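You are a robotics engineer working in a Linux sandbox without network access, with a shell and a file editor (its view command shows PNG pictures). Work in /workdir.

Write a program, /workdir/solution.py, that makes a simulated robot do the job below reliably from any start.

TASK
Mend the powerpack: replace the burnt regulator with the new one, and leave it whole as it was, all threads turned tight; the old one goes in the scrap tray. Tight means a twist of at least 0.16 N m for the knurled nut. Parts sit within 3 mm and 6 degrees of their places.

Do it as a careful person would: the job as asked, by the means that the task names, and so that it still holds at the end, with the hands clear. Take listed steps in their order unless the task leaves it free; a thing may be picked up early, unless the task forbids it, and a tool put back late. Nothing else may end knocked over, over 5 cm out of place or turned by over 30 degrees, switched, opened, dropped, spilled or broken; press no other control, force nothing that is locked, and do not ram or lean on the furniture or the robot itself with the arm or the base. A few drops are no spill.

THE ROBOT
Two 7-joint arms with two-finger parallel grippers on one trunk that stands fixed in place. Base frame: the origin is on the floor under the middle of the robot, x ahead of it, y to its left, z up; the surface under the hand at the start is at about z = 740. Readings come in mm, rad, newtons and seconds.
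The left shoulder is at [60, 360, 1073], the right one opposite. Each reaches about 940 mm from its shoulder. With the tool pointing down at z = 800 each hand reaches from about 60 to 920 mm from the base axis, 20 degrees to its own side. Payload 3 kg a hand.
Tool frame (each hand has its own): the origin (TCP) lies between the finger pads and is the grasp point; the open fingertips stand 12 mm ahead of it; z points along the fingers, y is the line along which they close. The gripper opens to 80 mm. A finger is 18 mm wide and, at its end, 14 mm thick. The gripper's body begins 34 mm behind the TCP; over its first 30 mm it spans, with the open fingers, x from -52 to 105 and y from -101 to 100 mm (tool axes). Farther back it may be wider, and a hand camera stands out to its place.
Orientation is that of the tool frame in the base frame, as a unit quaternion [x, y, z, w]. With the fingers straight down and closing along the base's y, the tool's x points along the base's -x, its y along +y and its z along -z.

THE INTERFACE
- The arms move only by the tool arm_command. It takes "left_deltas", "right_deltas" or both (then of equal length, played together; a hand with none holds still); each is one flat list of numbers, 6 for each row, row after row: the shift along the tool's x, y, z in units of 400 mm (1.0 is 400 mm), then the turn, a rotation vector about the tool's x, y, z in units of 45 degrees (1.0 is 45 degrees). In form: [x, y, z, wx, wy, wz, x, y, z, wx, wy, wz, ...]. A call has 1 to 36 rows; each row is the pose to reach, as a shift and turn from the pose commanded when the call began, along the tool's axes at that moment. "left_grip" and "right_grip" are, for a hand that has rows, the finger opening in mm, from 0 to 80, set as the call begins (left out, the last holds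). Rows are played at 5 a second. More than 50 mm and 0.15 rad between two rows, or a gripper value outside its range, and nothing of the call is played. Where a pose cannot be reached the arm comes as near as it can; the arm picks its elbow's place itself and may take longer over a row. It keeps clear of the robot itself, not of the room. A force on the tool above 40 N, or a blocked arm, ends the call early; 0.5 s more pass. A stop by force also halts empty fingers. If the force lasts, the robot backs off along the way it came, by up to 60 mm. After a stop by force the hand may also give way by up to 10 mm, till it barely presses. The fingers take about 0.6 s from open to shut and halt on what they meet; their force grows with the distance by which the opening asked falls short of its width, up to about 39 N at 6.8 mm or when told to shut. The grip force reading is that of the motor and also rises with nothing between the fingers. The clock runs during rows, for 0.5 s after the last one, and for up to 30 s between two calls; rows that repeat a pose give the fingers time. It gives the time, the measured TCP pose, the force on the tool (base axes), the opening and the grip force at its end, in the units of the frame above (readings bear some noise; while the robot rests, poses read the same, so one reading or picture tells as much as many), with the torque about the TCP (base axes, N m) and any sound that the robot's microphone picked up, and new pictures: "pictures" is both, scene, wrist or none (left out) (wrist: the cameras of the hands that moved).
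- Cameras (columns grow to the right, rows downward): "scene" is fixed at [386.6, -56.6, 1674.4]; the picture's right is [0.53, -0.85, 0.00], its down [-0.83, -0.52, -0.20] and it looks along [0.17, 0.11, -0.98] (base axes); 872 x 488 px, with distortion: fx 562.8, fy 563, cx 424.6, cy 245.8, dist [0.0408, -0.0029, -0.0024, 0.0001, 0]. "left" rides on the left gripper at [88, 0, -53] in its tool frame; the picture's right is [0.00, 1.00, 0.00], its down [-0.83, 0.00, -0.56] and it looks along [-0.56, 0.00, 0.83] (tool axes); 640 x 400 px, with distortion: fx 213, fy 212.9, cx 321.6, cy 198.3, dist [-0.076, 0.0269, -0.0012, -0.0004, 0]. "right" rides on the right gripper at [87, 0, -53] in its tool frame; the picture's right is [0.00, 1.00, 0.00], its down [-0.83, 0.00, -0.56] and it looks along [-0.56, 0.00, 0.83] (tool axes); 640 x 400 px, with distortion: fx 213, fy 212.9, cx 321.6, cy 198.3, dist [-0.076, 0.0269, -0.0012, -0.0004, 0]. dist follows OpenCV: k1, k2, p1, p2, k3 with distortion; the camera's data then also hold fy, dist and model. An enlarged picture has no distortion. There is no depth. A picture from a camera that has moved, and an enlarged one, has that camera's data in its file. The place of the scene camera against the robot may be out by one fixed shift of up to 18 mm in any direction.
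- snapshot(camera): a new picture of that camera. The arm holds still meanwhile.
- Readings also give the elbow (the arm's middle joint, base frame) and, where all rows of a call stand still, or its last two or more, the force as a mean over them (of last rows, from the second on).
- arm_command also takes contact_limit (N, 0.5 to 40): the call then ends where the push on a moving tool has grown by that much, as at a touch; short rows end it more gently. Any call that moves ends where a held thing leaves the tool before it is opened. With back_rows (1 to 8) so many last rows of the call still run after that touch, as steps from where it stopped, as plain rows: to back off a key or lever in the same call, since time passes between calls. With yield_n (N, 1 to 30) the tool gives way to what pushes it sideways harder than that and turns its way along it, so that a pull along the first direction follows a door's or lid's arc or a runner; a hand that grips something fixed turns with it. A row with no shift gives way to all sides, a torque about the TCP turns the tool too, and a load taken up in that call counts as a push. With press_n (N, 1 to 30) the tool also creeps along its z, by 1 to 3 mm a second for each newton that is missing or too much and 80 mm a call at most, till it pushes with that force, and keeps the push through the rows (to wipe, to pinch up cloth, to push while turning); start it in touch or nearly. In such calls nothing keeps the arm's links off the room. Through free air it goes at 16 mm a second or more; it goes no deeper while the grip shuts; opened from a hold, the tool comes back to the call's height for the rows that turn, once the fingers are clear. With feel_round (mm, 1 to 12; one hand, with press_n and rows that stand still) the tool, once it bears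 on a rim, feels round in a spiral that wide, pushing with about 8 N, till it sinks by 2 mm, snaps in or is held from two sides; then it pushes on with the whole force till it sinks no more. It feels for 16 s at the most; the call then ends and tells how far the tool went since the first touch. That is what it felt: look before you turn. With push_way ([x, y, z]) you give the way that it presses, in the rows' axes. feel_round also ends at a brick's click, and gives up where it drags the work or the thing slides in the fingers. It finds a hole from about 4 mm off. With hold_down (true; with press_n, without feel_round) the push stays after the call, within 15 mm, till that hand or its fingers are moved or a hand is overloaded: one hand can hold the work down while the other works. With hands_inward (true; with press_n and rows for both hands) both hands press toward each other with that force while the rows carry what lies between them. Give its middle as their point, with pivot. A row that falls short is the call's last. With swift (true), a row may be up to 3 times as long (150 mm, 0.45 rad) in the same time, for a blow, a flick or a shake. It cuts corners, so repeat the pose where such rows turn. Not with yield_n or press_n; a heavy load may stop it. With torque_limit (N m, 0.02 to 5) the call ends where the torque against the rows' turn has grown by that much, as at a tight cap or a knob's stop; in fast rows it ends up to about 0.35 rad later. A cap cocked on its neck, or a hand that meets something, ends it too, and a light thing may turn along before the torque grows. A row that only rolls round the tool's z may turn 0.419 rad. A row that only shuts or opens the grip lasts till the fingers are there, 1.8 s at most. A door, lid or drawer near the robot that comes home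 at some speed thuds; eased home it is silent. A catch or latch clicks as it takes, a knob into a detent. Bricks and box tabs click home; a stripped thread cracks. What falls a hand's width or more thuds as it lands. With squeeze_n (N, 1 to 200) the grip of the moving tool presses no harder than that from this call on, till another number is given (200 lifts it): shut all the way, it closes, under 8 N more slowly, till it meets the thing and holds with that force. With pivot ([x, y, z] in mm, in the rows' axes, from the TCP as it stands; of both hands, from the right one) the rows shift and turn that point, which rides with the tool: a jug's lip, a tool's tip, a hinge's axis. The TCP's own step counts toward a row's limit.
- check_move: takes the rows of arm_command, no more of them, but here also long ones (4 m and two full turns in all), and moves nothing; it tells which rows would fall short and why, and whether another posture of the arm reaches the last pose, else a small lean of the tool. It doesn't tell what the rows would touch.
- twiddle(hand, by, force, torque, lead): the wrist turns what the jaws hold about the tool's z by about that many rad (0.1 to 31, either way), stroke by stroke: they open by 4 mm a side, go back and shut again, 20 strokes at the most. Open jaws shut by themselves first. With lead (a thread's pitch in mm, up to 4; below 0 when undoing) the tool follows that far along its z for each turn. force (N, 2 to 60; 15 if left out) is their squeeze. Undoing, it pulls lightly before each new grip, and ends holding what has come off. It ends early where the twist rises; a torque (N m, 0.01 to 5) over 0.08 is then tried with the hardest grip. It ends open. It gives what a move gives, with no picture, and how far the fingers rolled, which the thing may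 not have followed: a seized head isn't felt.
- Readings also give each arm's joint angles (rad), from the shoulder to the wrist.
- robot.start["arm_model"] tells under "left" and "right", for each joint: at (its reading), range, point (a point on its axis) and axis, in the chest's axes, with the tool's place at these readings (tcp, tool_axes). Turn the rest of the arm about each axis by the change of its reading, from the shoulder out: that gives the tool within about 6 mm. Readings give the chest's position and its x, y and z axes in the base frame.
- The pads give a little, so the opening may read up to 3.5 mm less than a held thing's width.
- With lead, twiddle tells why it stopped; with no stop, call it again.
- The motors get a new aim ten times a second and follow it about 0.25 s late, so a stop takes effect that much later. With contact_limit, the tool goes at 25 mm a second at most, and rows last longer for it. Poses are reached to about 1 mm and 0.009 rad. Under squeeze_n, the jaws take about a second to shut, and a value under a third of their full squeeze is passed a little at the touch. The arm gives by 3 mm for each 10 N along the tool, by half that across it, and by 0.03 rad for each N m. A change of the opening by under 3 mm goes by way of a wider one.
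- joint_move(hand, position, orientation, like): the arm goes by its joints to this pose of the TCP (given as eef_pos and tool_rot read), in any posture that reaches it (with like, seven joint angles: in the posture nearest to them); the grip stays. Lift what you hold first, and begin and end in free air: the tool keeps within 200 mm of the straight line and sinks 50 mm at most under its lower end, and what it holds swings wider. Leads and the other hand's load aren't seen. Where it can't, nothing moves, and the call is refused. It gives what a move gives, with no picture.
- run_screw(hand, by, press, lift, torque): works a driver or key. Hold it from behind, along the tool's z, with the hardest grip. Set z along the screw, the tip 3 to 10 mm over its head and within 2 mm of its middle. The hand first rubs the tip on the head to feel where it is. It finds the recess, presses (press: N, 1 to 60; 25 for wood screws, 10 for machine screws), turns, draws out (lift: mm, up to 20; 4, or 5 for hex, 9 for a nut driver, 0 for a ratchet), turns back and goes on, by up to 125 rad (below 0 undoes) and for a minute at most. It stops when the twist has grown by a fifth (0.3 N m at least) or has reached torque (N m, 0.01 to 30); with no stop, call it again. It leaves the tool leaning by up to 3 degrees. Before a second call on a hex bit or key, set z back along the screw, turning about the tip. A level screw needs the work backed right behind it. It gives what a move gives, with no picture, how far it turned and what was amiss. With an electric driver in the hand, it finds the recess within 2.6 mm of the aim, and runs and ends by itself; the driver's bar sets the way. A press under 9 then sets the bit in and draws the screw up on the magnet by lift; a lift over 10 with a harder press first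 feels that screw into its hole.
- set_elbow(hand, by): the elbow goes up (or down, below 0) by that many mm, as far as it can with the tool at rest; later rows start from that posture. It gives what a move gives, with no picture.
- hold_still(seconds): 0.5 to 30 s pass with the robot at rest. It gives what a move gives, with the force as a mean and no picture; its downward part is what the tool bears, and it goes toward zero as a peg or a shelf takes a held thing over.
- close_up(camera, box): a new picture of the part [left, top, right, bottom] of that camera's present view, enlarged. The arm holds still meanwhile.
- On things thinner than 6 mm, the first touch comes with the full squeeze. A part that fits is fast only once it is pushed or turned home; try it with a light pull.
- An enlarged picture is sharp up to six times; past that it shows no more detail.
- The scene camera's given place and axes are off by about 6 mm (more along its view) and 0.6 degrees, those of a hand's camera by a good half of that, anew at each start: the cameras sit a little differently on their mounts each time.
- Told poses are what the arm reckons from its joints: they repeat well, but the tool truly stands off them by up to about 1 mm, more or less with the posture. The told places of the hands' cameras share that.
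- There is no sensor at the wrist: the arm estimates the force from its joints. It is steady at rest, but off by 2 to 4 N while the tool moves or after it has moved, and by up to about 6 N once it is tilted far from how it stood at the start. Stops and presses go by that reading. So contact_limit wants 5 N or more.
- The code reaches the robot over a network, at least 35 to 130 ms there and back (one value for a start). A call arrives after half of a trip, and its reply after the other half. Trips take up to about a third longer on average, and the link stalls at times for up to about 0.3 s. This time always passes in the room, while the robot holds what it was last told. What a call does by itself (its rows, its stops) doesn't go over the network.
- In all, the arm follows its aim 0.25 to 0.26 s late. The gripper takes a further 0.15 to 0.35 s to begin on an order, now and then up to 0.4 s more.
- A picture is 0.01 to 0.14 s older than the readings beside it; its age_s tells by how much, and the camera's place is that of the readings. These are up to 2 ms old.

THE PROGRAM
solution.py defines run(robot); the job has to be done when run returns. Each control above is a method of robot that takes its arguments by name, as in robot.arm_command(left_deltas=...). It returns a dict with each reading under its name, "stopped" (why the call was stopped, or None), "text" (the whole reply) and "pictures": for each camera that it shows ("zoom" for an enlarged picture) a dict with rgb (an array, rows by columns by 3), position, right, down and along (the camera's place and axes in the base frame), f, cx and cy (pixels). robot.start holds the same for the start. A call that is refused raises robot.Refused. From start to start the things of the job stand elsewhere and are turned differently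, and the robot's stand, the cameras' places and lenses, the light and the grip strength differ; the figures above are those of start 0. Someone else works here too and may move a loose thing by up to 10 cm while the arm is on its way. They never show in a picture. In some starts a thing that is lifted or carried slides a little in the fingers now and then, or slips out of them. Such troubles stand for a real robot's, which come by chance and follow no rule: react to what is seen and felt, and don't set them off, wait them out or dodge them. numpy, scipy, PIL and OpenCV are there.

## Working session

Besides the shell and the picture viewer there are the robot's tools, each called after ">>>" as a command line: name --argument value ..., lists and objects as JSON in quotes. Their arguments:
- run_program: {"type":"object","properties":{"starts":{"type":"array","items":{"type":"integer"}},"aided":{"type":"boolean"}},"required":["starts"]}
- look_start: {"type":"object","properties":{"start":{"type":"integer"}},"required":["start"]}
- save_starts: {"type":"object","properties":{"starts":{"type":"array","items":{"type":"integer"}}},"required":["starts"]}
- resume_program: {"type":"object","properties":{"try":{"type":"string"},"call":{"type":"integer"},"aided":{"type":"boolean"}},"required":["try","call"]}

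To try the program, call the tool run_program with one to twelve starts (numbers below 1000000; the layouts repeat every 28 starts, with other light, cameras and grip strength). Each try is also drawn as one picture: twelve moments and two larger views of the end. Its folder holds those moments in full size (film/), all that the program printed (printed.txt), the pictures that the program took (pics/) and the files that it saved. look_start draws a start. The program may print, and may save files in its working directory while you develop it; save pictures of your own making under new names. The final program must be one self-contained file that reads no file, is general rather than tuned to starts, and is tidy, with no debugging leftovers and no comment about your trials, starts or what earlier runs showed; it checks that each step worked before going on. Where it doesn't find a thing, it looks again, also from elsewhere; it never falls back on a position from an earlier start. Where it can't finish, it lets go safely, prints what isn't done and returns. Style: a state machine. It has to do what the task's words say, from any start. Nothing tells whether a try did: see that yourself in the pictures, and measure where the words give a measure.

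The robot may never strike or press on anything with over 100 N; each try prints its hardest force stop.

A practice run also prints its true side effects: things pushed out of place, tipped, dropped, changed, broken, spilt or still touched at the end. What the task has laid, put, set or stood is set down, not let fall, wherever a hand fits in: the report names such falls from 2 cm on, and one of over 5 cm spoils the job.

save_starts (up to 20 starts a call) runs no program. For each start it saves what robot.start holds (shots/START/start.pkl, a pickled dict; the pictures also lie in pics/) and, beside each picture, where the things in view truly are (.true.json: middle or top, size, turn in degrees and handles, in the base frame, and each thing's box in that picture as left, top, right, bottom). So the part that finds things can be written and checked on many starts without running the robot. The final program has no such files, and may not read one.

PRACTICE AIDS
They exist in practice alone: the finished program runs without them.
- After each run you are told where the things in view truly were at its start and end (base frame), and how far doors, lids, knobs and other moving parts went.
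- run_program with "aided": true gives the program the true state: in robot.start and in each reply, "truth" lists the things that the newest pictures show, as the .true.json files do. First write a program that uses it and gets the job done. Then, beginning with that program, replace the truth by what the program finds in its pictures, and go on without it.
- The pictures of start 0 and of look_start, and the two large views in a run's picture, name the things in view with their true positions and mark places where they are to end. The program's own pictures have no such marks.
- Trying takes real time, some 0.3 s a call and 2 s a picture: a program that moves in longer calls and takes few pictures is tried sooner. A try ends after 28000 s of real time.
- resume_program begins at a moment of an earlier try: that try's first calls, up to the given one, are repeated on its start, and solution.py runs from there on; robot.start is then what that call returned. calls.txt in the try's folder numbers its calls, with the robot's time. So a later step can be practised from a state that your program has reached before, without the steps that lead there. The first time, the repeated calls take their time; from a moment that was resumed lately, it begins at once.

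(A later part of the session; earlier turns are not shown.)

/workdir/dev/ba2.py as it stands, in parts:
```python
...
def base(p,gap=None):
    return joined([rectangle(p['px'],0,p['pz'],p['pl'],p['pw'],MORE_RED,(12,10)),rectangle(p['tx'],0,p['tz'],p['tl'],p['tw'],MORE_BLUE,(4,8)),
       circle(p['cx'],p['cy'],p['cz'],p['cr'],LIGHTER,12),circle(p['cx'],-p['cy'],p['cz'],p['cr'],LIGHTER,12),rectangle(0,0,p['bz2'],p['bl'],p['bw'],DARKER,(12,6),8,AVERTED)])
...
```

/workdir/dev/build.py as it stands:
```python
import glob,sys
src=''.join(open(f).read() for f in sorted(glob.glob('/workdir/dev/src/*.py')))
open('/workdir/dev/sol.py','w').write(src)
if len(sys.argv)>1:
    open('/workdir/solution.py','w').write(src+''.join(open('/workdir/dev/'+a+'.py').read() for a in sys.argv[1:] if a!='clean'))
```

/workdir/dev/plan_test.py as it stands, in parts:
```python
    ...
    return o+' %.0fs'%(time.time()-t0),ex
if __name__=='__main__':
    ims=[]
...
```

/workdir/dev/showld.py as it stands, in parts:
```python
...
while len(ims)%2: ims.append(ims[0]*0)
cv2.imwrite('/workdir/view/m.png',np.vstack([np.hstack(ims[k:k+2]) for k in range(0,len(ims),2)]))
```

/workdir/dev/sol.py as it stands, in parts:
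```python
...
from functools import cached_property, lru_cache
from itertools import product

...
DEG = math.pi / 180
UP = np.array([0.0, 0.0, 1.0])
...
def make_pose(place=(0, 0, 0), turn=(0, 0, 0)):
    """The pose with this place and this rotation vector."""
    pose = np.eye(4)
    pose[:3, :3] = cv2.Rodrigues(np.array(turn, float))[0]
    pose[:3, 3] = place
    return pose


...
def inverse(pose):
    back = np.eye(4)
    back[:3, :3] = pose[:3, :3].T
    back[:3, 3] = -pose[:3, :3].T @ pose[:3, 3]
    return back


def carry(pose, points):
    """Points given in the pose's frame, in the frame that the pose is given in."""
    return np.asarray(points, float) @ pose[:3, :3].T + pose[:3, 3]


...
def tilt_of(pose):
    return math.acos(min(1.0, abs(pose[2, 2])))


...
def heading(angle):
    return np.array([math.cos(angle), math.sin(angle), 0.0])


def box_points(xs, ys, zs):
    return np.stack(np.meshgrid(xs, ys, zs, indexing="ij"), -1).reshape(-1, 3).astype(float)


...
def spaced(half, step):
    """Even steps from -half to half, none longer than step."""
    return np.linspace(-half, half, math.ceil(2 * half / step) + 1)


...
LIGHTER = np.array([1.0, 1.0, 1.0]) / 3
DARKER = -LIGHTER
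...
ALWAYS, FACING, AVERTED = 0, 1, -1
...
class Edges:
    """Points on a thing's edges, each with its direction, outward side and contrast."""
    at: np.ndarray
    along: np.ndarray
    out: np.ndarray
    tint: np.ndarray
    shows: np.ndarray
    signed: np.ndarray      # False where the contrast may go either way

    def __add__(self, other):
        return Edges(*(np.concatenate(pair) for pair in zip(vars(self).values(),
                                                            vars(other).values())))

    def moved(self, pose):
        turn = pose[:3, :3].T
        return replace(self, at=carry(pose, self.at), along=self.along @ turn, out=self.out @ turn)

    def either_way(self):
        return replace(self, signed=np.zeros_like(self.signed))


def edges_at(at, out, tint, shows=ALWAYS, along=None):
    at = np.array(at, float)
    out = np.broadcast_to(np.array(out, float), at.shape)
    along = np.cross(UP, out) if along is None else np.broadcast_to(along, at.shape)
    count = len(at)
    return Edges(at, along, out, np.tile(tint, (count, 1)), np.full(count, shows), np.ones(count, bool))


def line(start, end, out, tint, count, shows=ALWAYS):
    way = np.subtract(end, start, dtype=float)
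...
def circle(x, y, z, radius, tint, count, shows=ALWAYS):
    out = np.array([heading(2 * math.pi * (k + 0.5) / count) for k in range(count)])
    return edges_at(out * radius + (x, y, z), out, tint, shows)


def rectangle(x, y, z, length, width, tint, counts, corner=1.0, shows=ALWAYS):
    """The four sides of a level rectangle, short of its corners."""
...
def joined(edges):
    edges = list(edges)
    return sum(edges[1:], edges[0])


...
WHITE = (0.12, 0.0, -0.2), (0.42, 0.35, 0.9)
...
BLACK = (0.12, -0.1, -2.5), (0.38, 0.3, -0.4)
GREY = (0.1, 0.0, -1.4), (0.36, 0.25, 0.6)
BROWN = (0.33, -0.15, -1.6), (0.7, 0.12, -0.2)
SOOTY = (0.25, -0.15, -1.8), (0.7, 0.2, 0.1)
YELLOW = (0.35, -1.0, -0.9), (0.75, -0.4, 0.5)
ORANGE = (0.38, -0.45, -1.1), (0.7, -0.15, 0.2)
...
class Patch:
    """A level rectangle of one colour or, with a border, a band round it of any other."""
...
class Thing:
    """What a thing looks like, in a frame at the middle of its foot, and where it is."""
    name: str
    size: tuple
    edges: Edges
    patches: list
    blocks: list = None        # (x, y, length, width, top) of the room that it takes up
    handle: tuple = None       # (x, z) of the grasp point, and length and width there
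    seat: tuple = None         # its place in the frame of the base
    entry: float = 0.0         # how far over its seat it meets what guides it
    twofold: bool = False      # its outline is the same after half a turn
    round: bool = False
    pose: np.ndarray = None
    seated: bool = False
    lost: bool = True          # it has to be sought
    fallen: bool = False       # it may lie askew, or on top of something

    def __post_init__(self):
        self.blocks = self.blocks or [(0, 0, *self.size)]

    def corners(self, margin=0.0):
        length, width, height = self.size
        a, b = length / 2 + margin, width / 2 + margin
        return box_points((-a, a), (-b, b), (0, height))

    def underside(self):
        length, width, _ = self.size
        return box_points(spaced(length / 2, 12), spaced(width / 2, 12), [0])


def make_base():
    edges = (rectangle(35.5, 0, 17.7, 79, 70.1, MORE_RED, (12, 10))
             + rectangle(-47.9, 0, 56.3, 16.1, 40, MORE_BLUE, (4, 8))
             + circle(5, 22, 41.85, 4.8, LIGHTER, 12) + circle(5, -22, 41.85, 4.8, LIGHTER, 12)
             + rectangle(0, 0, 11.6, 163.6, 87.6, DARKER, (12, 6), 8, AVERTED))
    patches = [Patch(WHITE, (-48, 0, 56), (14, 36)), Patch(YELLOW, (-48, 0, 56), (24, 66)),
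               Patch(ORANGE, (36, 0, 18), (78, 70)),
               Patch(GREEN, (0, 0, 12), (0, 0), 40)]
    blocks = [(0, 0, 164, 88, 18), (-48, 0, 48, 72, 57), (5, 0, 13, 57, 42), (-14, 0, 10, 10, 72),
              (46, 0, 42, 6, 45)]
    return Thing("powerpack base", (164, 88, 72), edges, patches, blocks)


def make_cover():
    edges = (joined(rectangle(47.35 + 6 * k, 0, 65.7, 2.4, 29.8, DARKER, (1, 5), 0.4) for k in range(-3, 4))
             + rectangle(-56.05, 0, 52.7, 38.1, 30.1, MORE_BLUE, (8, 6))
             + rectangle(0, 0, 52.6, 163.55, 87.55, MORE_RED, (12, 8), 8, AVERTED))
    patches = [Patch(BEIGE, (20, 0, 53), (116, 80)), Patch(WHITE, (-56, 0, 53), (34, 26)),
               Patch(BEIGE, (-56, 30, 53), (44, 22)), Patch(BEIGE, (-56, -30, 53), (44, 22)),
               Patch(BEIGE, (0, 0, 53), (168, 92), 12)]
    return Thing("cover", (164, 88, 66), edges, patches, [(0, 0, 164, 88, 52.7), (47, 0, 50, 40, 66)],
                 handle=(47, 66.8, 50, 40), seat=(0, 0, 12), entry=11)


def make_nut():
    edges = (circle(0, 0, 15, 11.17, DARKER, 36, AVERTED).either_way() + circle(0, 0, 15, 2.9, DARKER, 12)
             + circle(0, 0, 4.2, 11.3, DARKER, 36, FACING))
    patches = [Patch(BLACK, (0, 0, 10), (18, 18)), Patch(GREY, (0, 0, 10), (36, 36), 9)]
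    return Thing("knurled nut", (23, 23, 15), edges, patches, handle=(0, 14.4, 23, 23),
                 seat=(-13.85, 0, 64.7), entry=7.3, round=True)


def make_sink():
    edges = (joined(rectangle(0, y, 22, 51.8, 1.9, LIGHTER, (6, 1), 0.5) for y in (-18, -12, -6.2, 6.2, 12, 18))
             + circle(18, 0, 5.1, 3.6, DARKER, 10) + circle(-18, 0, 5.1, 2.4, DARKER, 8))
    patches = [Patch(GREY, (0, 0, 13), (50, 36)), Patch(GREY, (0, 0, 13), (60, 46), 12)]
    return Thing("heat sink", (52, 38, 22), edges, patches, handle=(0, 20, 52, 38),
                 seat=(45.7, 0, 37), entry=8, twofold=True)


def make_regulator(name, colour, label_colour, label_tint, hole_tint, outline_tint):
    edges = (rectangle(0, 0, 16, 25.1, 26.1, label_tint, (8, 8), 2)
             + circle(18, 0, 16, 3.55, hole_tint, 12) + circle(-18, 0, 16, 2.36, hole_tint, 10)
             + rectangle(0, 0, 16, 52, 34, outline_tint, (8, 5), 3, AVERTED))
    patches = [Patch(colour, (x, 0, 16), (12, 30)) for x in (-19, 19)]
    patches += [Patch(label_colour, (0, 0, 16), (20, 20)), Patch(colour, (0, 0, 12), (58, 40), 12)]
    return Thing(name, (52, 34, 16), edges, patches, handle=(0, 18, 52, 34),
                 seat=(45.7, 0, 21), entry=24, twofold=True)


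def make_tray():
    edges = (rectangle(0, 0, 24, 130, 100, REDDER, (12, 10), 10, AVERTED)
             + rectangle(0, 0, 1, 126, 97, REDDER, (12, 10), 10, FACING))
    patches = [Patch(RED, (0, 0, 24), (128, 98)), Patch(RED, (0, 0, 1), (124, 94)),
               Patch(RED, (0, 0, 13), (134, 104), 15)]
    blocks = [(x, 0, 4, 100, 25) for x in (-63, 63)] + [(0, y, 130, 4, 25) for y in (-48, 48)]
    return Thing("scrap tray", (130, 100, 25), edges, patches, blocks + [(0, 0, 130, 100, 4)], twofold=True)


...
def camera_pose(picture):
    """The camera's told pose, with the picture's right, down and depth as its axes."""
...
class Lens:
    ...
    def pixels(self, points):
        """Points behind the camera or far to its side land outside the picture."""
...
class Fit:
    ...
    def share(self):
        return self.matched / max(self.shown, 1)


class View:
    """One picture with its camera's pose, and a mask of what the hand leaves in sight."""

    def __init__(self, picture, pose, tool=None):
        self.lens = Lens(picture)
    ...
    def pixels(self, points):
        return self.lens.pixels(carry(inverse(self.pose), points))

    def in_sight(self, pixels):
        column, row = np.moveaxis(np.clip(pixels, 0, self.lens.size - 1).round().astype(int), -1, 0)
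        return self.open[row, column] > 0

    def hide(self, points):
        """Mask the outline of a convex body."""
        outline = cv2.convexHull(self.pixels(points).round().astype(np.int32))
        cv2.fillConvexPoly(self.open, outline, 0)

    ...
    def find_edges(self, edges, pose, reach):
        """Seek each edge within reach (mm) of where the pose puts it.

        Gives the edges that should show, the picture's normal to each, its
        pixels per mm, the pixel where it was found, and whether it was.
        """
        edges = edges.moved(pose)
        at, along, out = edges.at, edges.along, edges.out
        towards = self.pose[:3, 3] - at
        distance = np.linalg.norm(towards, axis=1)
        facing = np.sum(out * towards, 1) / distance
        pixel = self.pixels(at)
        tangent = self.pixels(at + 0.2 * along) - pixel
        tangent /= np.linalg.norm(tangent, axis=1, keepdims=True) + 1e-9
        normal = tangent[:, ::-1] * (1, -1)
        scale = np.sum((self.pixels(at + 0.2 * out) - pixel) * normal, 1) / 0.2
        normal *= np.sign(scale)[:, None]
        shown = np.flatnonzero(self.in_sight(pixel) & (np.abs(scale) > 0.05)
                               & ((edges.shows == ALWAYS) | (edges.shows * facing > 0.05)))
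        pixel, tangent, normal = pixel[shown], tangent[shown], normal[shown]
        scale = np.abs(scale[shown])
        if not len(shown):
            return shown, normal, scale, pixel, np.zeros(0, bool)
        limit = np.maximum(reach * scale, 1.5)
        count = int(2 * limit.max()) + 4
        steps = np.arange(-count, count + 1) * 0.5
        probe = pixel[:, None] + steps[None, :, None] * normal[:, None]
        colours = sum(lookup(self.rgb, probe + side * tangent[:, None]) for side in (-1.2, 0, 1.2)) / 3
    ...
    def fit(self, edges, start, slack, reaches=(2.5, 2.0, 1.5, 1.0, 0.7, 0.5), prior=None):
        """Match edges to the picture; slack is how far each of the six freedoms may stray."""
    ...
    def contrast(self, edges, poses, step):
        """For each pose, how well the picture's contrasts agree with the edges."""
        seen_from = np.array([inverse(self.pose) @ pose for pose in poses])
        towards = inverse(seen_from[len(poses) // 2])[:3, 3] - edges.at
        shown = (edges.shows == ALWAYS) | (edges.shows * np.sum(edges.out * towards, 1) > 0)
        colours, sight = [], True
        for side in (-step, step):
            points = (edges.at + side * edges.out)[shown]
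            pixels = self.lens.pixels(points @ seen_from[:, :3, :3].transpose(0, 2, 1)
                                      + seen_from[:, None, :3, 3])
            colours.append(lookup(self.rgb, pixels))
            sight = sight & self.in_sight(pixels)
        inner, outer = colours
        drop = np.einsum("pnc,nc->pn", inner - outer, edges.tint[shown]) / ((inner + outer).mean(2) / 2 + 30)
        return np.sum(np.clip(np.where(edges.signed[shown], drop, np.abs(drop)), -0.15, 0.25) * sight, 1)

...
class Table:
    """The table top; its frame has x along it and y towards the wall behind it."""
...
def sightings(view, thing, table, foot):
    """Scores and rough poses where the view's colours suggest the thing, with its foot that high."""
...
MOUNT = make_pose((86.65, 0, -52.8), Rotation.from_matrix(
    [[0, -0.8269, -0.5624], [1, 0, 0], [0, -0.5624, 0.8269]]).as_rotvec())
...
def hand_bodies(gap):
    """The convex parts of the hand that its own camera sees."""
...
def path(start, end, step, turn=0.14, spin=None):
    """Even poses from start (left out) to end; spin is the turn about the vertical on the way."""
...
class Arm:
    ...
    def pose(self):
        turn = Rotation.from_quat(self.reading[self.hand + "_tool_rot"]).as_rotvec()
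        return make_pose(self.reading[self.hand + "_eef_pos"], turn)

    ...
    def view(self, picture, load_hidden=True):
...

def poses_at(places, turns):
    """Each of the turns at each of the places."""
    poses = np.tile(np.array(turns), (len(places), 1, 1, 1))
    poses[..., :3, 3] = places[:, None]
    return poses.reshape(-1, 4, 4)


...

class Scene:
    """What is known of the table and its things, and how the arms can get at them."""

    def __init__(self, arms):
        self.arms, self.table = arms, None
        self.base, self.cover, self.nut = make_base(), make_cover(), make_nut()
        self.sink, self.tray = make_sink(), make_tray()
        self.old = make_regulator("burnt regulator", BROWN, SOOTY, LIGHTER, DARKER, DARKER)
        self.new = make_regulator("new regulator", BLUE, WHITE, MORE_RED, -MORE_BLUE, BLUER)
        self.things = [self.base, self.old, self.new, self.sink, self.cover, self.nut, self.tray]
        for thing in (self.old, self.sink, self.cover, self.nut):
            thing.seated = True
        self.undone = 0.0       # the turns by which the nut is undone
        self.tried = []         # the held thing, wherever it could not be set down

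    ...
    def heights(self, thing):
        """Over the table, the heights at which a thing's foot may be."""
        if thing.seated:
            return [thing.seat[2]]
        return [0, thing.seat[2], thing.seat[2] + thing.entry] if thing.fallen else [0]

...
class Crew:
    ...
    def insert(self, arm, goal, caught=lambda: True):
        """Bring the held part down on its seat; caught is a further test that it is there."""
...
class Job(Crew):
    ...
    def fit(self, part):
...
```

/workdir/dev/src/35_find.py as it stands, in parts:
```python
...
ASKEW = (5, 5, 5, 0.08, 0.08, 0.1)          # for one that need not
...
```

```bash
cd /workdir && cp -r dev/src dev/src_021 && python3 - <<'E'
import re
def sub(f,a,b,n=1):
    p='/workdir/dev/src/'+f; s=open(p).read(); assert s.count(a)>=1,(f,a); assert n!=1 or s.count(a)==1,(f,a,s.count(a)); open(p,'w').write(s.replace(a,b))
sub('10_geometry.py','''    return math.acos(min(1.0, abs(pose[2, 2])))''','''    return math.acos(np.clip(pose[2, 2], -1, 1))''')
sub('20_edges.py','''    signed: np.ndarray      # False where the contrast may go either way
''','''    signed: np.ndarray      # False where the contrast may go either way
    face: np.ndarray        # the normal of a face that has to be in sight, or zero
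''')
sub('20_edges.py','''        return replace(self, at=carry(pose, self.at), along=self.along @ turn, out=self.out @ turn)
''','''        return replace(self, at=carry(pose, self.at), along=self.along @ turn, out=self.out @ turn,
                       face=self.face @ turn)
''')
sub('20_edges.py','''        return replace(self, signed=np.zeros_like(self.signed))
''','''        return replace(self, signed=np.zeros_like(self.signed))

    def on_face(self, normal):
        return replace(self, face=np.broadcast_to(normal, self.at.shape))

    def shown_to(self, camera):
        """Which of them show from that place."""
        towards = camera - self.at
        towards /= np.linalg.norm(towards, axis=1, keepdims=True)
        return ((np.sum(self.face * (towards - 0.15 * self.face), 1) >= 0)
                & ((self.shows == ALWAYS) | (self.shows * np.sum(self.out * towards, 1) > 0.05)))
''')
sub('20_edges.py','''    return Edges(at, along, out, np.tile(tint, (count, 1)), np.full(count, shows), np.ones(count, bool))
''','''    return Edges(at, along, out, np.tile(tint, (count, 1)), np.full(count, shows), np.ones(count, bool),
                 np.zeros_like(at))
''')
open('/workdir/dev/src/20_edges.py','a').write('''

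def crease(at, one, other, tint):
    """Points where faces with these normals meet; they show where only one of them is in sight."""
    along = np.cross(one, other)
    along /= np.linalg.norm(along, axis=-1, keepdims=True)
    return joined(edges_at(at, out, tint, AVERTED, along).on_face(face)
                  for face, out in ((one, other), (other, one)))


def box_outline(size, tint):
    """The outline of a box that stands on the origin, from whichever side it is seen."""
    half, edges = np.divide(size, 2), []
    for one, other in combinations(np.vstack([np.eye(3), -np.eye(3)]), 2):
        if one @ other == 0:
            along = np.abs(np.cross(one, other))
            at = (one + other + UP) * half + np.outer(spaced(along @ half - 4.5, 5), along)
            edges.append(crease(at, one, other, tint))
    return joined(edges)


def drum_outline(radius, low, high, tint):
    """The outline of an upright cylinder, from whichever side it is seen."""
    out, before, after = (np.array([heading((turn + by) * DEG) for turn in range(0, 360, 15)])
                          for by in (0, -15, 15))
    return (crease(out * radius + UP * high, out, UP, tint) + crease(out * radius + UP * low, out, -UP, tint)
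            + joined(crease(out * radius + UP * z, before, after, tint) for z in np.linspace(low, high, 5)[1:-1]))
''')
sub('10_geometry.py','from itertools import product','from itertools import combinations, product')
sub('30_view.py','''        at, along, out = edges.at, edges.along, edges.out
        towards = self.pose[:3, 3] - at
        distance = np.linalg.norm(towards, axis=1)
        facing = np.sum(out * towards, 1) / distance
''','''        at, along, out = edges.at, edges.along, edges.out
''')
sub('30_view.py','''        shown = np.flatnonzero(self.in_sight(pixel) & (np.abs(scale) > 0.05)
                               & ((edges.shows == ALWAYS) | (edges.shows * facing > 0.05)))
''','''        shown = np.flatnonzero(self.in_sight(pixel) & (np.abs(scale) > 0.05)
                               & edges.shown_to(self.pose[:3, 3]))
''')
sub('30_view.py','''        seen_from = np.array([inverse(self.pose) @ pose for pose in poses])
        towards = inverse(seen_from[len(poses) // 2])[:3, 3] - edges.at
        shown = (edges.shows == ALWAYS) | (edges.shows * np.sum(edges.out * towards, 1) > 0)
''','''        seen_from = inverse(self.pose) @ np.asarray(poses)
        shown = edges.shown_to(inverse(seen_from[len(poses) // 2])[:3, 3])
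''')
sub('30_view.py','''        return self.matched / max(self.shown, 1)
''','''        return self.matched / max(self.shown, 1)

    @property
    def merit(self):
        """The edges that match, less those that do not."""
        return 2 * self.matched - self.shown
''')
sub('25_things.py','''    blocks: list = None        # (x, y''','''    solid: Edges = None        # its edges from all sides, for a part that may topple
    blocks: list = None        # (x, y''')
sub('25_things.py','edges, patches, blocks)','edges, patches, blocks=blocks)')
sub('25_things.py','''    return Thing("cover", (164, 88, 66), edges, patches, [(0, 0, 164, 88, 52.7), (47, 0, 50, 40, 66)],
                 handle=(47, 66.8, 50, 40), seat=(0, 0, 12), entry=11)''','''    blocks = [(0, 0, 164, 88, 52.7), (47, 0, 50, 40, 66)]
    return Thing("cover", (164, 88, 66), edges, patches, blocks=blocks, handle=(47, 66.8, 50, 40),
                 seat=(0, 0, 12), entry=11)''')
sub('25_things.py','''    return Thing("scrap tray", (130, 100, 25), edges, patches, blocks + [(0, 0, 130, 100, 4)], twofold=True)''','''    blocks.append((0, 0, 130, 100, 4))
    return Thing("scrap tray", (130, 100, 25), edges, patches, blocks=blocks, twofold=True)''')
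sub('25_things.py','''    patches = [Patch(BLACK, (0, 0, 10), (18, 18)), Patch(GREY, (0, 0, 10), (36, 36), 9)]
    return Thing("knurled nut", (23, 23, 15), edges, patches, handle=(0, 14.4, 23, 23),''','''    collar = circle(0, 0, 0, 7.4, DARKER, 20, FACING)
    solid = (drum_outline(11.3, 4.1, 15, DARKER).either_way() + circle(0, 0, 15, 2.9, DARKER, 12).on_face(UP)
             + circle(0, 0, 0, 3.6, DARKER, 12).on_face(-UP) + collar.either_way().on_face(-UP)
             + crease(collar.at, (collar.out - UP) * 0.7, -UP, DARKER))
    patches = [Patch(BLACK, (0, 0, 10), (18, 18)), Patch(GREY, (0, 0, 10), (36, 36), 9)]
    return Thing("knurled nut", (23, 23, 15), edges, patches, solid, handle=(0, 14.4, 23, 23),''')
sub('25_things.py','''def make_sink():
    edges = (joined(rectangle(0, y, 22, 51.8, 1.9, LIGHTER, (6, 1), 0.5) for y in (-18, -12, -6.2, 6.2, 12, 18))
             + circle(18, 0, 5.1, 3.6, DARKER, 10) + circle(-18, 0, 5.1, 2.4, DARKER, 8))
''','''def pin_holes(z, tint):
    """The two holes, one wide and one narrow, by which a part goes on the pins of the base."""
    return circle(18, 0, z, 3.55, tint, 12) + circle(-18, 0, z, 2.38, tint, 10)


def make_sink():
    fins = joined(rectangle(0, y, 22, 51.8, 1.9, LIGHTER, (6, 1), 0.5) for y in (-18, -12, -6.2, 6.2, 12, 18))
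    edges = fins + pin_holes(5.1, DARKER)
    plate = rectangle(0, 0, 0, 52, 38, LIGHTER, (9, 7), 2, FACING) + pin_holes(0, DARKER)
    solid = edges.on_face(UP) + plate.on_face(-UP) + box_outline((52, 38, 22), LIGHTER).either_way()
''')
sub('25_things.py','''(52, 38, 22), edges, patches, handle''','''(52, 38, 22), edges, patches, solid, handle''')
sub('25_things.py','''def make_regulator(name, colour, label_colour, label_tint, hole_tint, outline_tint):
    edges = (rectangle(0, 0, 16, 25.1, 26.1, label_tint, (8, 8), 2)
             + circle(18, 0, 16, 3.55, hole_tint, 12) + circle(-18, 0, 16, 2.36, hole_tint, 10)
             + rectangle(0, 0, 16, 52, 34, outline_tint, (8, 5), 3, AVERTED))
    patches = [Patch(colour, (x, 0, 16), (12, 30)) for x in (-19, 19)]
    patches += [Patch(label_colour, (0, 0, 16), (20, 20)), Patch(colour, (0, 0, 12), (58, 40), 12)]
    return Thing(name, (52, 34, 16), edges, patches, handle=(0, 18, 52, 34),''','''def make_regulator(name, colour, label_tint, hole_tint, outline_tint):
    top = rectangle(0, 0, 16, 25.1, 26.1, label_tint, (8, 8), 2) + pin_holes(16, hole_tint)
    edges = top + rectangle(0, 0, 16, 52, 34, outline_tint, (8, 5), 3, AVERTED)
    solid = top.on_face(UP) + pin_holes(0, hole_tint).on_face(-UP) + box_outline((52, 34, 16), outline_tint)
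    patches = [Patch(colour, (-19, 0, 16), (12, 30)), Patch(colour, (19, 0, 16), (12, 30)),
               Patch(colour, (0, 0, 12), (58, 40), 12)]
    return Thing(name, (52, 34, 16), edges, patches, solid, handle=(0, 18, 52, 34),''')
sub('25_things.py','''SOOTY = (0.25, -0.15, -1.8), (0.7, 0.2, 0.1)
''','')
sub('50_plan.py','BROWN, SOOTY, ','BROWN, ')
sub('50_plan.py','BLUE, WHITE, ','BLUE, ')
open('/workdir/dev/src/35_find.py','a').write('''

def recognise(view, thing, guess):
    """The best fit of a fallen part whose middle is about where the guess puts it, whichever way up."""
    if thing.round:
        stances = [(0, 0, 0), (math.pi, 0, 0)] + [(tip * DEG, 0, yaw * DEG) for tip in (45, 90, 135)
                                                  for yaw in range(0, 360, 20)]
    else:
        stances = [(*tip, yaw * DEG) for tip in ((0, 0), (math.pi, 0), (math.pi / 2, 0), (0, math.pi / 2))
                   for yaw in range(0, 360, 8)]
    middle = UP * thing.size[2] / 2
    edges = thing.solid.moved(make_pose(-middle))
    places = carry(guess, middle) + box_points(spaced(10, 2), spaced(10, 2), [0])
    starts = []
    for turn in Rotation.from_euler("xyz", stances).as_rotvec():
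        poses = poses_at(places, [make_pose(turn=turn)])
        scores = view.contrast(edges, poses, 1.5)
        starts.append((scores.max(), poses[np.argmax(scores)]))
    starts.sort(key=lambda start: -start[0])
    fits = [view.fit(edges, start, (5, 5, 5, 0.1, 0.1, 0.1), (3, 2.5, 2, 1.5, 1, 0.7, 0.5)) for _, start in starts[:24]]
    best = max(fits, key=lambda fit: fit.merit)
    return replace(best, pose=best.pose @ make_pose(-middle))
''')
# move pose helpers to geometry
p='/workdir/dev/src/50_plan.py'; s=open(p).read()
a=s.index('def poses_at('); b=s.index('class Scene:')
helpers=s[a:b]; open(p,'w').write(s[:a]+s[b:])
open('/workdir/dev/src/10_geometry.py','a').write('\n\n'+helpers.rstrip()+'\n')
E
python3 dev/build.py
cat > dev/rec_test.py <<'E'
import sys; sys.path.insert(0,'/workdir/dev')
import pickle,glob,time
from multiprocessing import Pool
from sol import *
cv2.setNumThreads(1)
def mk(d,p):
    tool=camera_pose(p)@inverse(MOUNT); v=View(p,tool@d['mount'],tool)
    for b in hand_bodies(d['gap']): v.hide(carry(tool,b))
    return v
def one(f):
    d=pickle.load(open(f,'rb')); sc=Scene([]); th={t.name:t for t in sc.things}[d['thing']]
    if th.solid is None: return None
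    t=d['truth'][th.name]; c=np.array(t['centre']); table=Table(*d['table'])
    wide,zoom=mk(d,d['wide']),mk(d,d['pic']); th.seated=False; th.fallen=True; t0=time.time()
    found=[(s,g) for foot in sc.heights(th) for s,g in sightings(wide,th,table,foot)]
    found.sort(key=lambda x:-x[0]); cam=wide.pose[:3,3]
    def ray(g):
        u=carry(g,UP*th.size[2]/2)-cam; u/=np.linalg.norm(u); return np.linalg.norm(np.cross(c-cam,u))
    near=[(k,s,g) for k,(s,g) in enumerate(found) if ray(g)<25]
    if not near: return dict(f=f,name=th.name,tilt=t['tilt'],msg='NOSIGHT',ok=False,dist=np.linalg.norm(c-cam),insight=bool(wide.in_sight(wide.pixels(c))))
    fits=[recognise(zoom,th,g) for k,s,g in near]; b=max(fits,key=lambda x:x.merit)
    e=carry(b.pose,UP*th.size[2]/2)-c; tl=tilt_of(b.pose)/DEG
    ok=abs(tl-t['tilt'])<15 and np.linalg.norm(e)<12 and b.share>=.5
    img=d['pic']['rgb'][...,::-1].copy(); sh,n,_,fo,good=zoom.find_edges(th.solid,b.pose,0.5)
    for a,g in zip(zoom.pixels(carry(b.pose,th.solid.at[sh])),good): cv2.circle(img,tuple(a.round().astype(int)),3,(0,255,0) if g else (0,0,255),-1)
    cv2.putText(img,f[14:-4],(4,24),0,0.8,(0,255,255),2)
    return dict(f=f,name=th.name,tilt=t['tilt'],ok=ok,dist=np.linalg.norm(c-cam),img=cv2.resize(img,(400,250)),insight=True,share=b.share,
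      msg='rank %d score %.2f ray %.0f | tilt %.0f err %s %d/%d | %s %.1fs'%(near[0][0],near[0][1],ray(near[0][2]),tl,np.round(e),b.matched,b.shown,[(x.merit,round(tilt_of(x.pose)/DEG)) for x in fits],time.time()-t0))
if __name__=='__main__':
    fs=sorted(glob.glob('runs/0[2-9]*/fall_'+(sys.argv[1] if len(sys.argv)>1 else '')+'*.pkl'))
    R=[r for r in Pool(8).map(one,fs) if r and r['insight']]
    for n in sorted({r['name'] for r in R}):
        for up in (True,False):
            for close in (True,False):
                q=[r for r in R if r['name']==n and (r['tilt']<6)==up and (r['dist']<235)==close]
                print(n,'upright' if up else 'toppled','close' if close else 'far',sum(r['ok'] for r in q),'/',len(q),'share',np.round(np.percentile([r['share'] for r in q if r['ok']] or [0],[0,10,50]),2))
    bad=[r for r in R if not r['ok']]
    for r in bad[:40]: print(r['f'][14:-4],r['tilt'],'d%.0f'%r['dist'],r['msg'])
    ims=[r['img'] for r in (bad if len(sys.argv)<3 else [r for r in R if r['tilt']>6][::int(sys.argv[2])]) if 'img' in r][:16]
    while len(ims)%4: ims.append(ims[0]*0)
    if ims: cv2.imwrite('view/m.png',np.vstack([np.hstack(ims[k:k+4]) for k in range(0,len(ims),4)]))
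E
nproc; time OMP_NUM_THREADS=1 python3 dev/rec_test.py
```

```text
2
burnt regulator upright close 16 / 16 share [0.67 0.72 0.82]
burnt regulator upright far 24 / 24 share [0.85 0.86 0.89]
burnt regulator toppled close 5 / 6 share [0.63 0.74 0.92]
burnt regulator toppled far 1 / 2 share [0.91 0.91 0.91]
heat sink upright close 10 / 11 share [0.76 0.78 0.91]
heat sink upright far 8 / 8 share [0.67 0.74 0.78]
heat sink toppled close 11 / 15 share [0.84 0.88 0.91]
heat sink toppled far 3 / 4 share [0.91 0.92 0.95]
knurled nut upright close 25 / 25 share [0.81 0.82 0.86]
knurled nut upright far 18 / 22 share [0.72 0.77 0.84]
knurled nut toppled close 31 / 42 share [0.7  0.73 0.84]
knurled nut toppled far 15 / 16 share [0.64 0.78 0.82]
new regulator upright close 14 / 15 share [0.84 0.85 0.93]
new regulator upright far 9 / 9 share [0.86 0.88 0.93]
new regulator toppled close 9 / 11 share [0.9  0.9  0.94]
new regulator toppled far 3 / 4 share [0.9  0.91 0.93]
0/fall_knu_193 180 d346 rank 3 score 0.51 ray 6 | tilt 43 err [ 74. -15. -65.] 18/42 | [(-6, 43)] 1.1s
1/fall_knu_185 0 d320 rank 0 score 0.87 ray 1 | tilt 90 err [2. 4. 3.] 28/56 | [(0, 90), (0, 90), (-3, 42)] 3.4s
1/fall_knu_204 0 d320 rank 0 score 0.87 ray 1 | tilt 92 err [16. 38. 76.] 24/47 | [(-5, 43), (-7, 93), (1, 92)] 3.4s
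10/fall_knu_129 0 d306 rank 0 score 0.87 ray 3 | tilt 44 err [-17.  10.  64.] 23/36 | [(5, 41), (-2, 87), (10, 44)] 3.6s
10/fall_knu_150 0 d307 rank 0 score 0.85 ray 2 | tilt 38 err [-21.   1.  66.] 18/36 | [(-1, 44), (-4, 40), (0, 38)] 3.2s
2/fall_knu_159 90 d175 NOSIGHT
2/fall_knu_162 90 d174 NOSIGHT
22/fall_knu_125 144 d173 rank 4 score 0.95 ray 2 | tilt 87 err [-2.  0. -3.] 33/58 | [(6, 47), (8, 87)] 2.3s
22/fall_knu_137 144 d162 NOSIGHT
22/fall_knu_143 144 d172 rank 2 score 0.98 ray 2 | tilt 48 err [ 1.  4. -4.] 28/46 | [(9, 51), (10, 48)] 2.4s
22/fall_knu_157 144 d171 NOSIGHT
22/fall_knu_163 144 d173 rank 2 score 0.98 ray 1 | tilt 87 err [-0. -6. -6.] 29/42 | [(16, 87), (10, 86)] 2.3s
5/fall_hea_469 180 d169 NOSIGHT
5/fall_new_438 20 d218 rank 0 score 0.87 ray 1 | tilt 171 err [-6. -2. 13.] 25/50 | [(-5, 10), (0, 171), (-15, 2)] 8.4s
5/fall_new_441 20 d316 rank 0 score 0.88 ray 2 | tilt 3 err [ 8. -6. -8.] 35/79 | [(-9, 3), (-15, 89), (-11, 8)] 8.5s
5/fall_new_444 20 d169 rank 0 score 0.80 ray 2 | tilt 173 err [ 2. -0.  6.] 17/47 | [(-16, 6), (-13, 173)] 6.1s
7/fall_bur_277 20 d220 rank 3 score 0.55 ray 7 | tilt 178 err [  2.  -6. -11.] 14/51 | [(-23, 178)] 2.7s
7/fall_bur_280 20 d364 rank 0 score 0.84 ray 4 | tilt 177 err [ 2. -4. -8.] 21/47 | [(-5, 177), (-15, 8), (-13, 177)] 7.9s
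7/fall_knu_144 180 d142 NOSIGHT
7/fall_knu_150 180 d174 NOSIGHT
7/fall_knu_184 180 d173 NOSIGHT
7/fall_knu_197 180 d173 NOSIGHT
7/fall_new_375 0 d168 rank 0 score 0.71 ray 15 | tilt 176 err [ -8.  -7. -12.] 21/60 | [(-30, 178), (-27, 91), (-18, 176), (-18, 178)] 5.3s
9/fall_hea_399 0 d154 rank 1 score 0.73 ray 3 | tilt 175 err [-14.  19.  22.] 27/66 | [(-30, 4), (-36, 1), (-12, 175)] 9.4s
9/fall_hea_421 18 d143 rank 2 score 0.67 ray 5 | tilt 7 err [ 3. -0. -6.] 64/134 | [(-20, 5), (-6, 7)] 5.5s
9/fall_hea_424 18 d248 rank 1 score 0.74 ray 4 | tilt 2 err [ 3. 10.  0.] 64/122 | [(-9, 92), (6, 2), (-16, 175)] 5.8s
9/fall_hea_427 18 d174 rank 0 score 0.68 ray 1 | tilt 2 err [-2. -1.  1.] 74/134 | [(-2, 2), (-42, 2), (14, 2)] 4.6s
9/fall_hea_430 18 d175 rank 0 score 0.79 ray 9 | tilt 4 err [ 13.  29. -43.] 72/148 | [(-10, 5), (-4, 4), (-28, 4)] 2.5s
real	2m34.729s
user	4m59.451s
sys	0m1.111s
```

View /workdir/view/m.png

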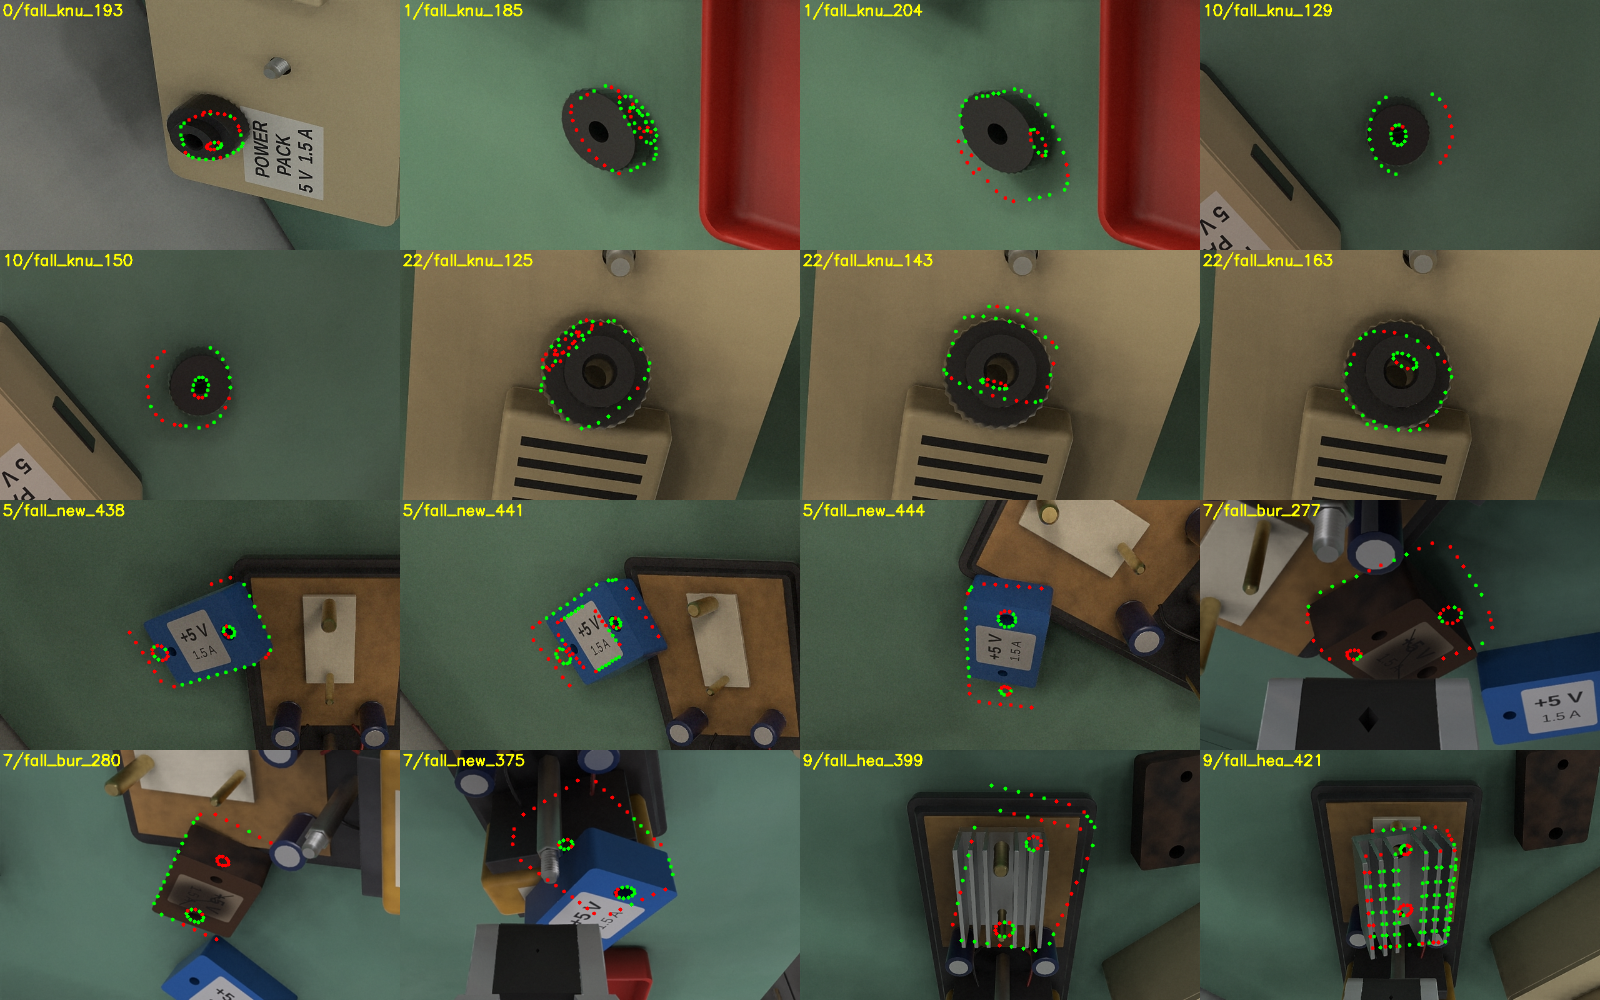

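```bash
cd /workdir && cat > dev/sub.py <<'E'
def sub(f,a,b,n=1):
    p='/workdir/dev/src/'+f; s=open(p).read(); assert s.count(a)>=1,(f,a); assert n!=1 or s.count(a)==1,(f,a,s.count(a)); open(p,'w').write(s.replace(a,b))
def between(f,a,b,new):
    p='/workdir/dev/src/'+f; s=open(p).read(); i=s.index(a); j=s.index(b,i) if b else len(s); open(p,'w').write(s[:i]+new+s[j:])
E
python3 - <<'E'
import sys; sys.path.insert(0,'dev')
from sub import *
sub('20_edges.py','0.15 * self.face','0.06 * self.face')
sub('20_edges.py','''BLUER =''','''LESS_GREEN = np.array([0.5, -1.5, 0.3])
BLUER =''')
sub('25_things.py','drum_outline(11.3, 4.1, 15, DARKER).either_way()','drum_outline(11.3, 4.1, 15, LESS_GREEN)')
sub('25_things.py','* 0.7, -UP, DARKER)','* 0.7, -UP, LESS_GREEN)')
between('35_find.py','def recognise',None,'''def recognise(view, thing, guess):
    """The best fit of a fallen part whose middle is about where the guess puts it, whichever way up."""
    if thing.round:
        tips = [(tip, 0) for tip in range(0, 181, 30)]
    else:
        tips = [(90, 0), (0, 90), *((over + x, y) for over in (0, 180)
                                    for x, y in ((0, 0), (20, 0), (0, 20), (0, -20)))]
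    middle = UP * thing.size[2] / 2
    edges = thing.solid.moved(make_pose(-middle))
    places = carry(guess, middle) + box_points(spaced(10, 2.5), spaced(10, 2.5), [0])
    fits = []
    for tip in tips:
        starts = []
        for yaw in range(0, 360, 20 if thing.round else 8):
            turn = Rotation.from_euler("xyz", (*tip, yaw), degrees=True).as_rotvec()
            poses = poses_at(places, [make_pose(turn=turn)])
            scores = view.contrast(edges, poses, 1.7)
            starts.append((scores.max(), poses[np.argmax(scores)]))
        starts.sort(key=lambda start: -start[0])
        fits += [view.fit(edges, start, ASKEW, (3, 2.5, 2, 1.5, 1, 0.7, 0.5)) for _, start in starts[:5]]
    best = max(fits, key=lambda fit: fit.merit)
    return replace(best, pose=best.pose @ make_pose(-middle))
''')
E
python3 dev/build.py; sed -i "s/Pool(8)/Pool(2)/; s/msg='NOSIGHT'/msg='NOSIGHT '+str([(round(s,2),round(ray(g))) for s,g in found])+' inner %.2f'%wide.likeness(th.patches[0].colour,c+box_points(spaced(8,2),spaced(8,2),[0])).mean()/" dev/rec_test.py; time OMP_NUM_THREADS=1 python3 dev/rec_test.py
```

```text
burnt regulator upright close 16 / 16 share [0.62 0.7  0.83]
burnt regulator upright far 24 / 24 share [0.83 0.85 0.89]
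burnt regulator toppled close 4 / 6 share [0.9  0.9  0.94]
burnt regulator toppled far 2 / 2 share [0.91 0.91 0.91]
heat sink upright close 10 / 11 share [0.76 0.77 0.91]
heat sink upright far 8 / 8 share [0.59 0.66 0.77]
heat sink toppled close 14 / 15 share [0.82 0.84 0.89]
heat sink toppled far 4 / 4 share [0.81 0.83 0.89]
knurled nut upright close 24 / 25 share [0.68 0.73 0.83]
knurled nut upright far 22 / 22 share [0.65 0.73 0.81]
knurled nut toppled close 25 / 42 share [0.68 0.7  0.79]
knurled nut toppled far 15 / 16 share [0.65 0.69 0.82]
new regulator upright close 14 / 15 share [0.84 0.85 0.93]
new regulator upright far 9 / 9 share [0.83 0.85 0.89]
new regulator toppled close 11 / 11 share [0.88 0.9  0.93]
new regulator toppled far 4 / 4 share [0.9  0.9  0.92]
0/fall_knu_193 180 d346 rank 3 score 0.51 ray 6 | tilt 29 err [ 66. -17. -64.] 21/44 | [(-2, 29)] 0.6s
2/fall_knu_159 90 d175 NOSIGHT [(0.68, 148), (0.68, 148), (0.66, 126), (0.66, 145), (0.65, 121), (0.64, 142)] inner 0.79
2/fall_knu_162 90 d174 NOSIGHT [(0.94, 125), (0.94, 140), (0.92, 129), (0.92, 142), (0.9, 119), (0.84, 129)] inner 0.72
22/fall_knu_125 144 d173 rank 4 score 0.95 ray 2 | tilt 22 err [ 1. -1. -4.] 24/37 | [(11, 22), (6, 24)] 1.0s
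22/fall_knu_137 144 d162 NOSIGHT [(1.0, 109), (1.0, 113), (1.0, 111), (1.0, 118), (1.0, 114), (1.0, 114)] inner 0.99
22/fall_knu_143 144 d172 rank 2 score 0.98 ray 2 | tilt 178 err [-1.  1.  0.] 30/48 | [(12, 178), (8, 4)] 1.0s
22/fall_knu_157 144 d171 NOSIGHT [(1.0, 117), (1.0, 123), (1.0, 115), (1.0, 123), (1.0, 120), (1.0, 126)] inner 1.00
22/fall_knu_163 144 d173 rank 2 score 0.98 ray 1 | tilt 4 err [-0.  5.  4.] 27/40 | [(10, 59), (14, 4)] 1.1s
25/fall_knu_128 48 d178 rank 0 score 0.99 ray 4 | tilt 57 err [-0. -1.  0.] 23/52 | [(-24, 59), (-6, 57), (-9, 34)] 1.6s
25/fall_knu_153 48 d177 rank 0 score 0.99 ray 3 | tilt 59 err [-1. -1. -0.] 23/52 | [(-21, 150), (-6, 59), (-8, 57)] 1.5s
25/fall_knu_157 48 d177 rank 0 score 0.99 ray 3 | tilt 59 err [-1. -1.  0.] 23/52 | [(-28, 34), (-6, 59), (-7, 56)] 1.4s
25/fall_knu_166 48 d177 rank 0 score 0.99 ray 3 | tilt 33 err [ 1.  0. -0.] 20/44 | [(-27, 150), (-8, 58), (-4, 33)] 1.5s
25/fall_knu_170 48 d177 rank 0 score 0.99 ray 3 | tilt 58 err [-0. -1. -0.] 23/52 | [(-25, 55), (-6, 58), (-9, 34)] 1.6s
25/fall_knu_179 48 d178 rank 0 score 0.99 ray 3 | tilt 58 err [-0. -1.  0.] 23/52 | [(-24, 90), (-6, 58), (-8, 31)] 1.4s
5/fall_hea_469 180 d169 NOSIGHT [(0.86, 123), (0.57, 123), (0.56, 130), (0.55, 120), (0.54, 156), (0.54, 156)] inner 0.00
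5/fall_knu_125 0 d182 rank 0 score 0.86 ray 2 | tilt 177 err [0. 2. 6.] 31/43 | [(19, 177)] 0.5s
7/fall_bur_277 20 d220 rank 3 score 0.55 ray 7 | tilt 162 err [-2. -5. -8.] 12/31 | [(-7, 162)] 1.4s
7/fall_bur_286 20 d173 rank 0 score 0.84 ray 4 | tilt 11 err [  8.   1. -10.] 48/83 | [(13, 11), (-4, 158), (-13, 161)] 3.2s
7/fall_knu_144 180 d142 NOSIGHT [(0.99, 120), (0.95, 120), (0.91, 120), (0.9, 110), (0.86, 120), (0.86, 108)] inner 0.99
7/fall_knu_150 180 d174 NOSIGHT [(1.0, 135), (1.0, 127), (1.0, 130), (1.0, 133), (1.0, 131), (0.99, 137)] inner 1.00
7/fall_knu_184 180 d173 NOSIGHT [(1.0, 135), (1.0, 127), (1.0, 132), (1.0, 130), (0.99, 137), (0.99, 137)] inner 1.00
7/fall_knu_197 180 d173 NOSIGHT [(1.0, 135), (1.0, 127), (1.0, 130), (1.0, 129), (1.0, 133), (0.99, 134)] inner 1.00
7/fall_new_375 0 d168 rank 0 score 0.71 ray 15 | tilt 88 err [ 35.  75. -62.] 26/60 | [(-20, 91), (-19, 154), (-22, 158), (-8, 88)] 4.0s
9/fall_hea_399 0 d154 rank 1 score 0.73 ray 3 | tilt 177 err [  5.  -6. -13.] 43/71 | [(15, 177), (-1, 177), (3, 180)] 4.0s
real	4m59.456s
user	9m9.215s
sys	0m0.700s
```

```bash
cd /workdir && python3 - <<'E'
import pickle,cv2,numpy as np
fs="2/fall_knu_162 22/fall_knu_137 7/fall_knu_150 5/fall_hea_469".split()
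ims=[]
for f in fs:
    d=pickle.load(open('runs/022_start'+f+'.pkl','rb')); im=cv2.resize(d['wide']['rgb'][...,::-1].copy(),(400,250)); cv2.putText(im,f,(4,16),0,0.5,(0,255,255),1); ims.append(im)
m=cv2.imread('view/m.png')
cv2.imwrite('view/m.png',np.vstack([np.hstack(ims),m]))
E
```

```text
(no output)
```

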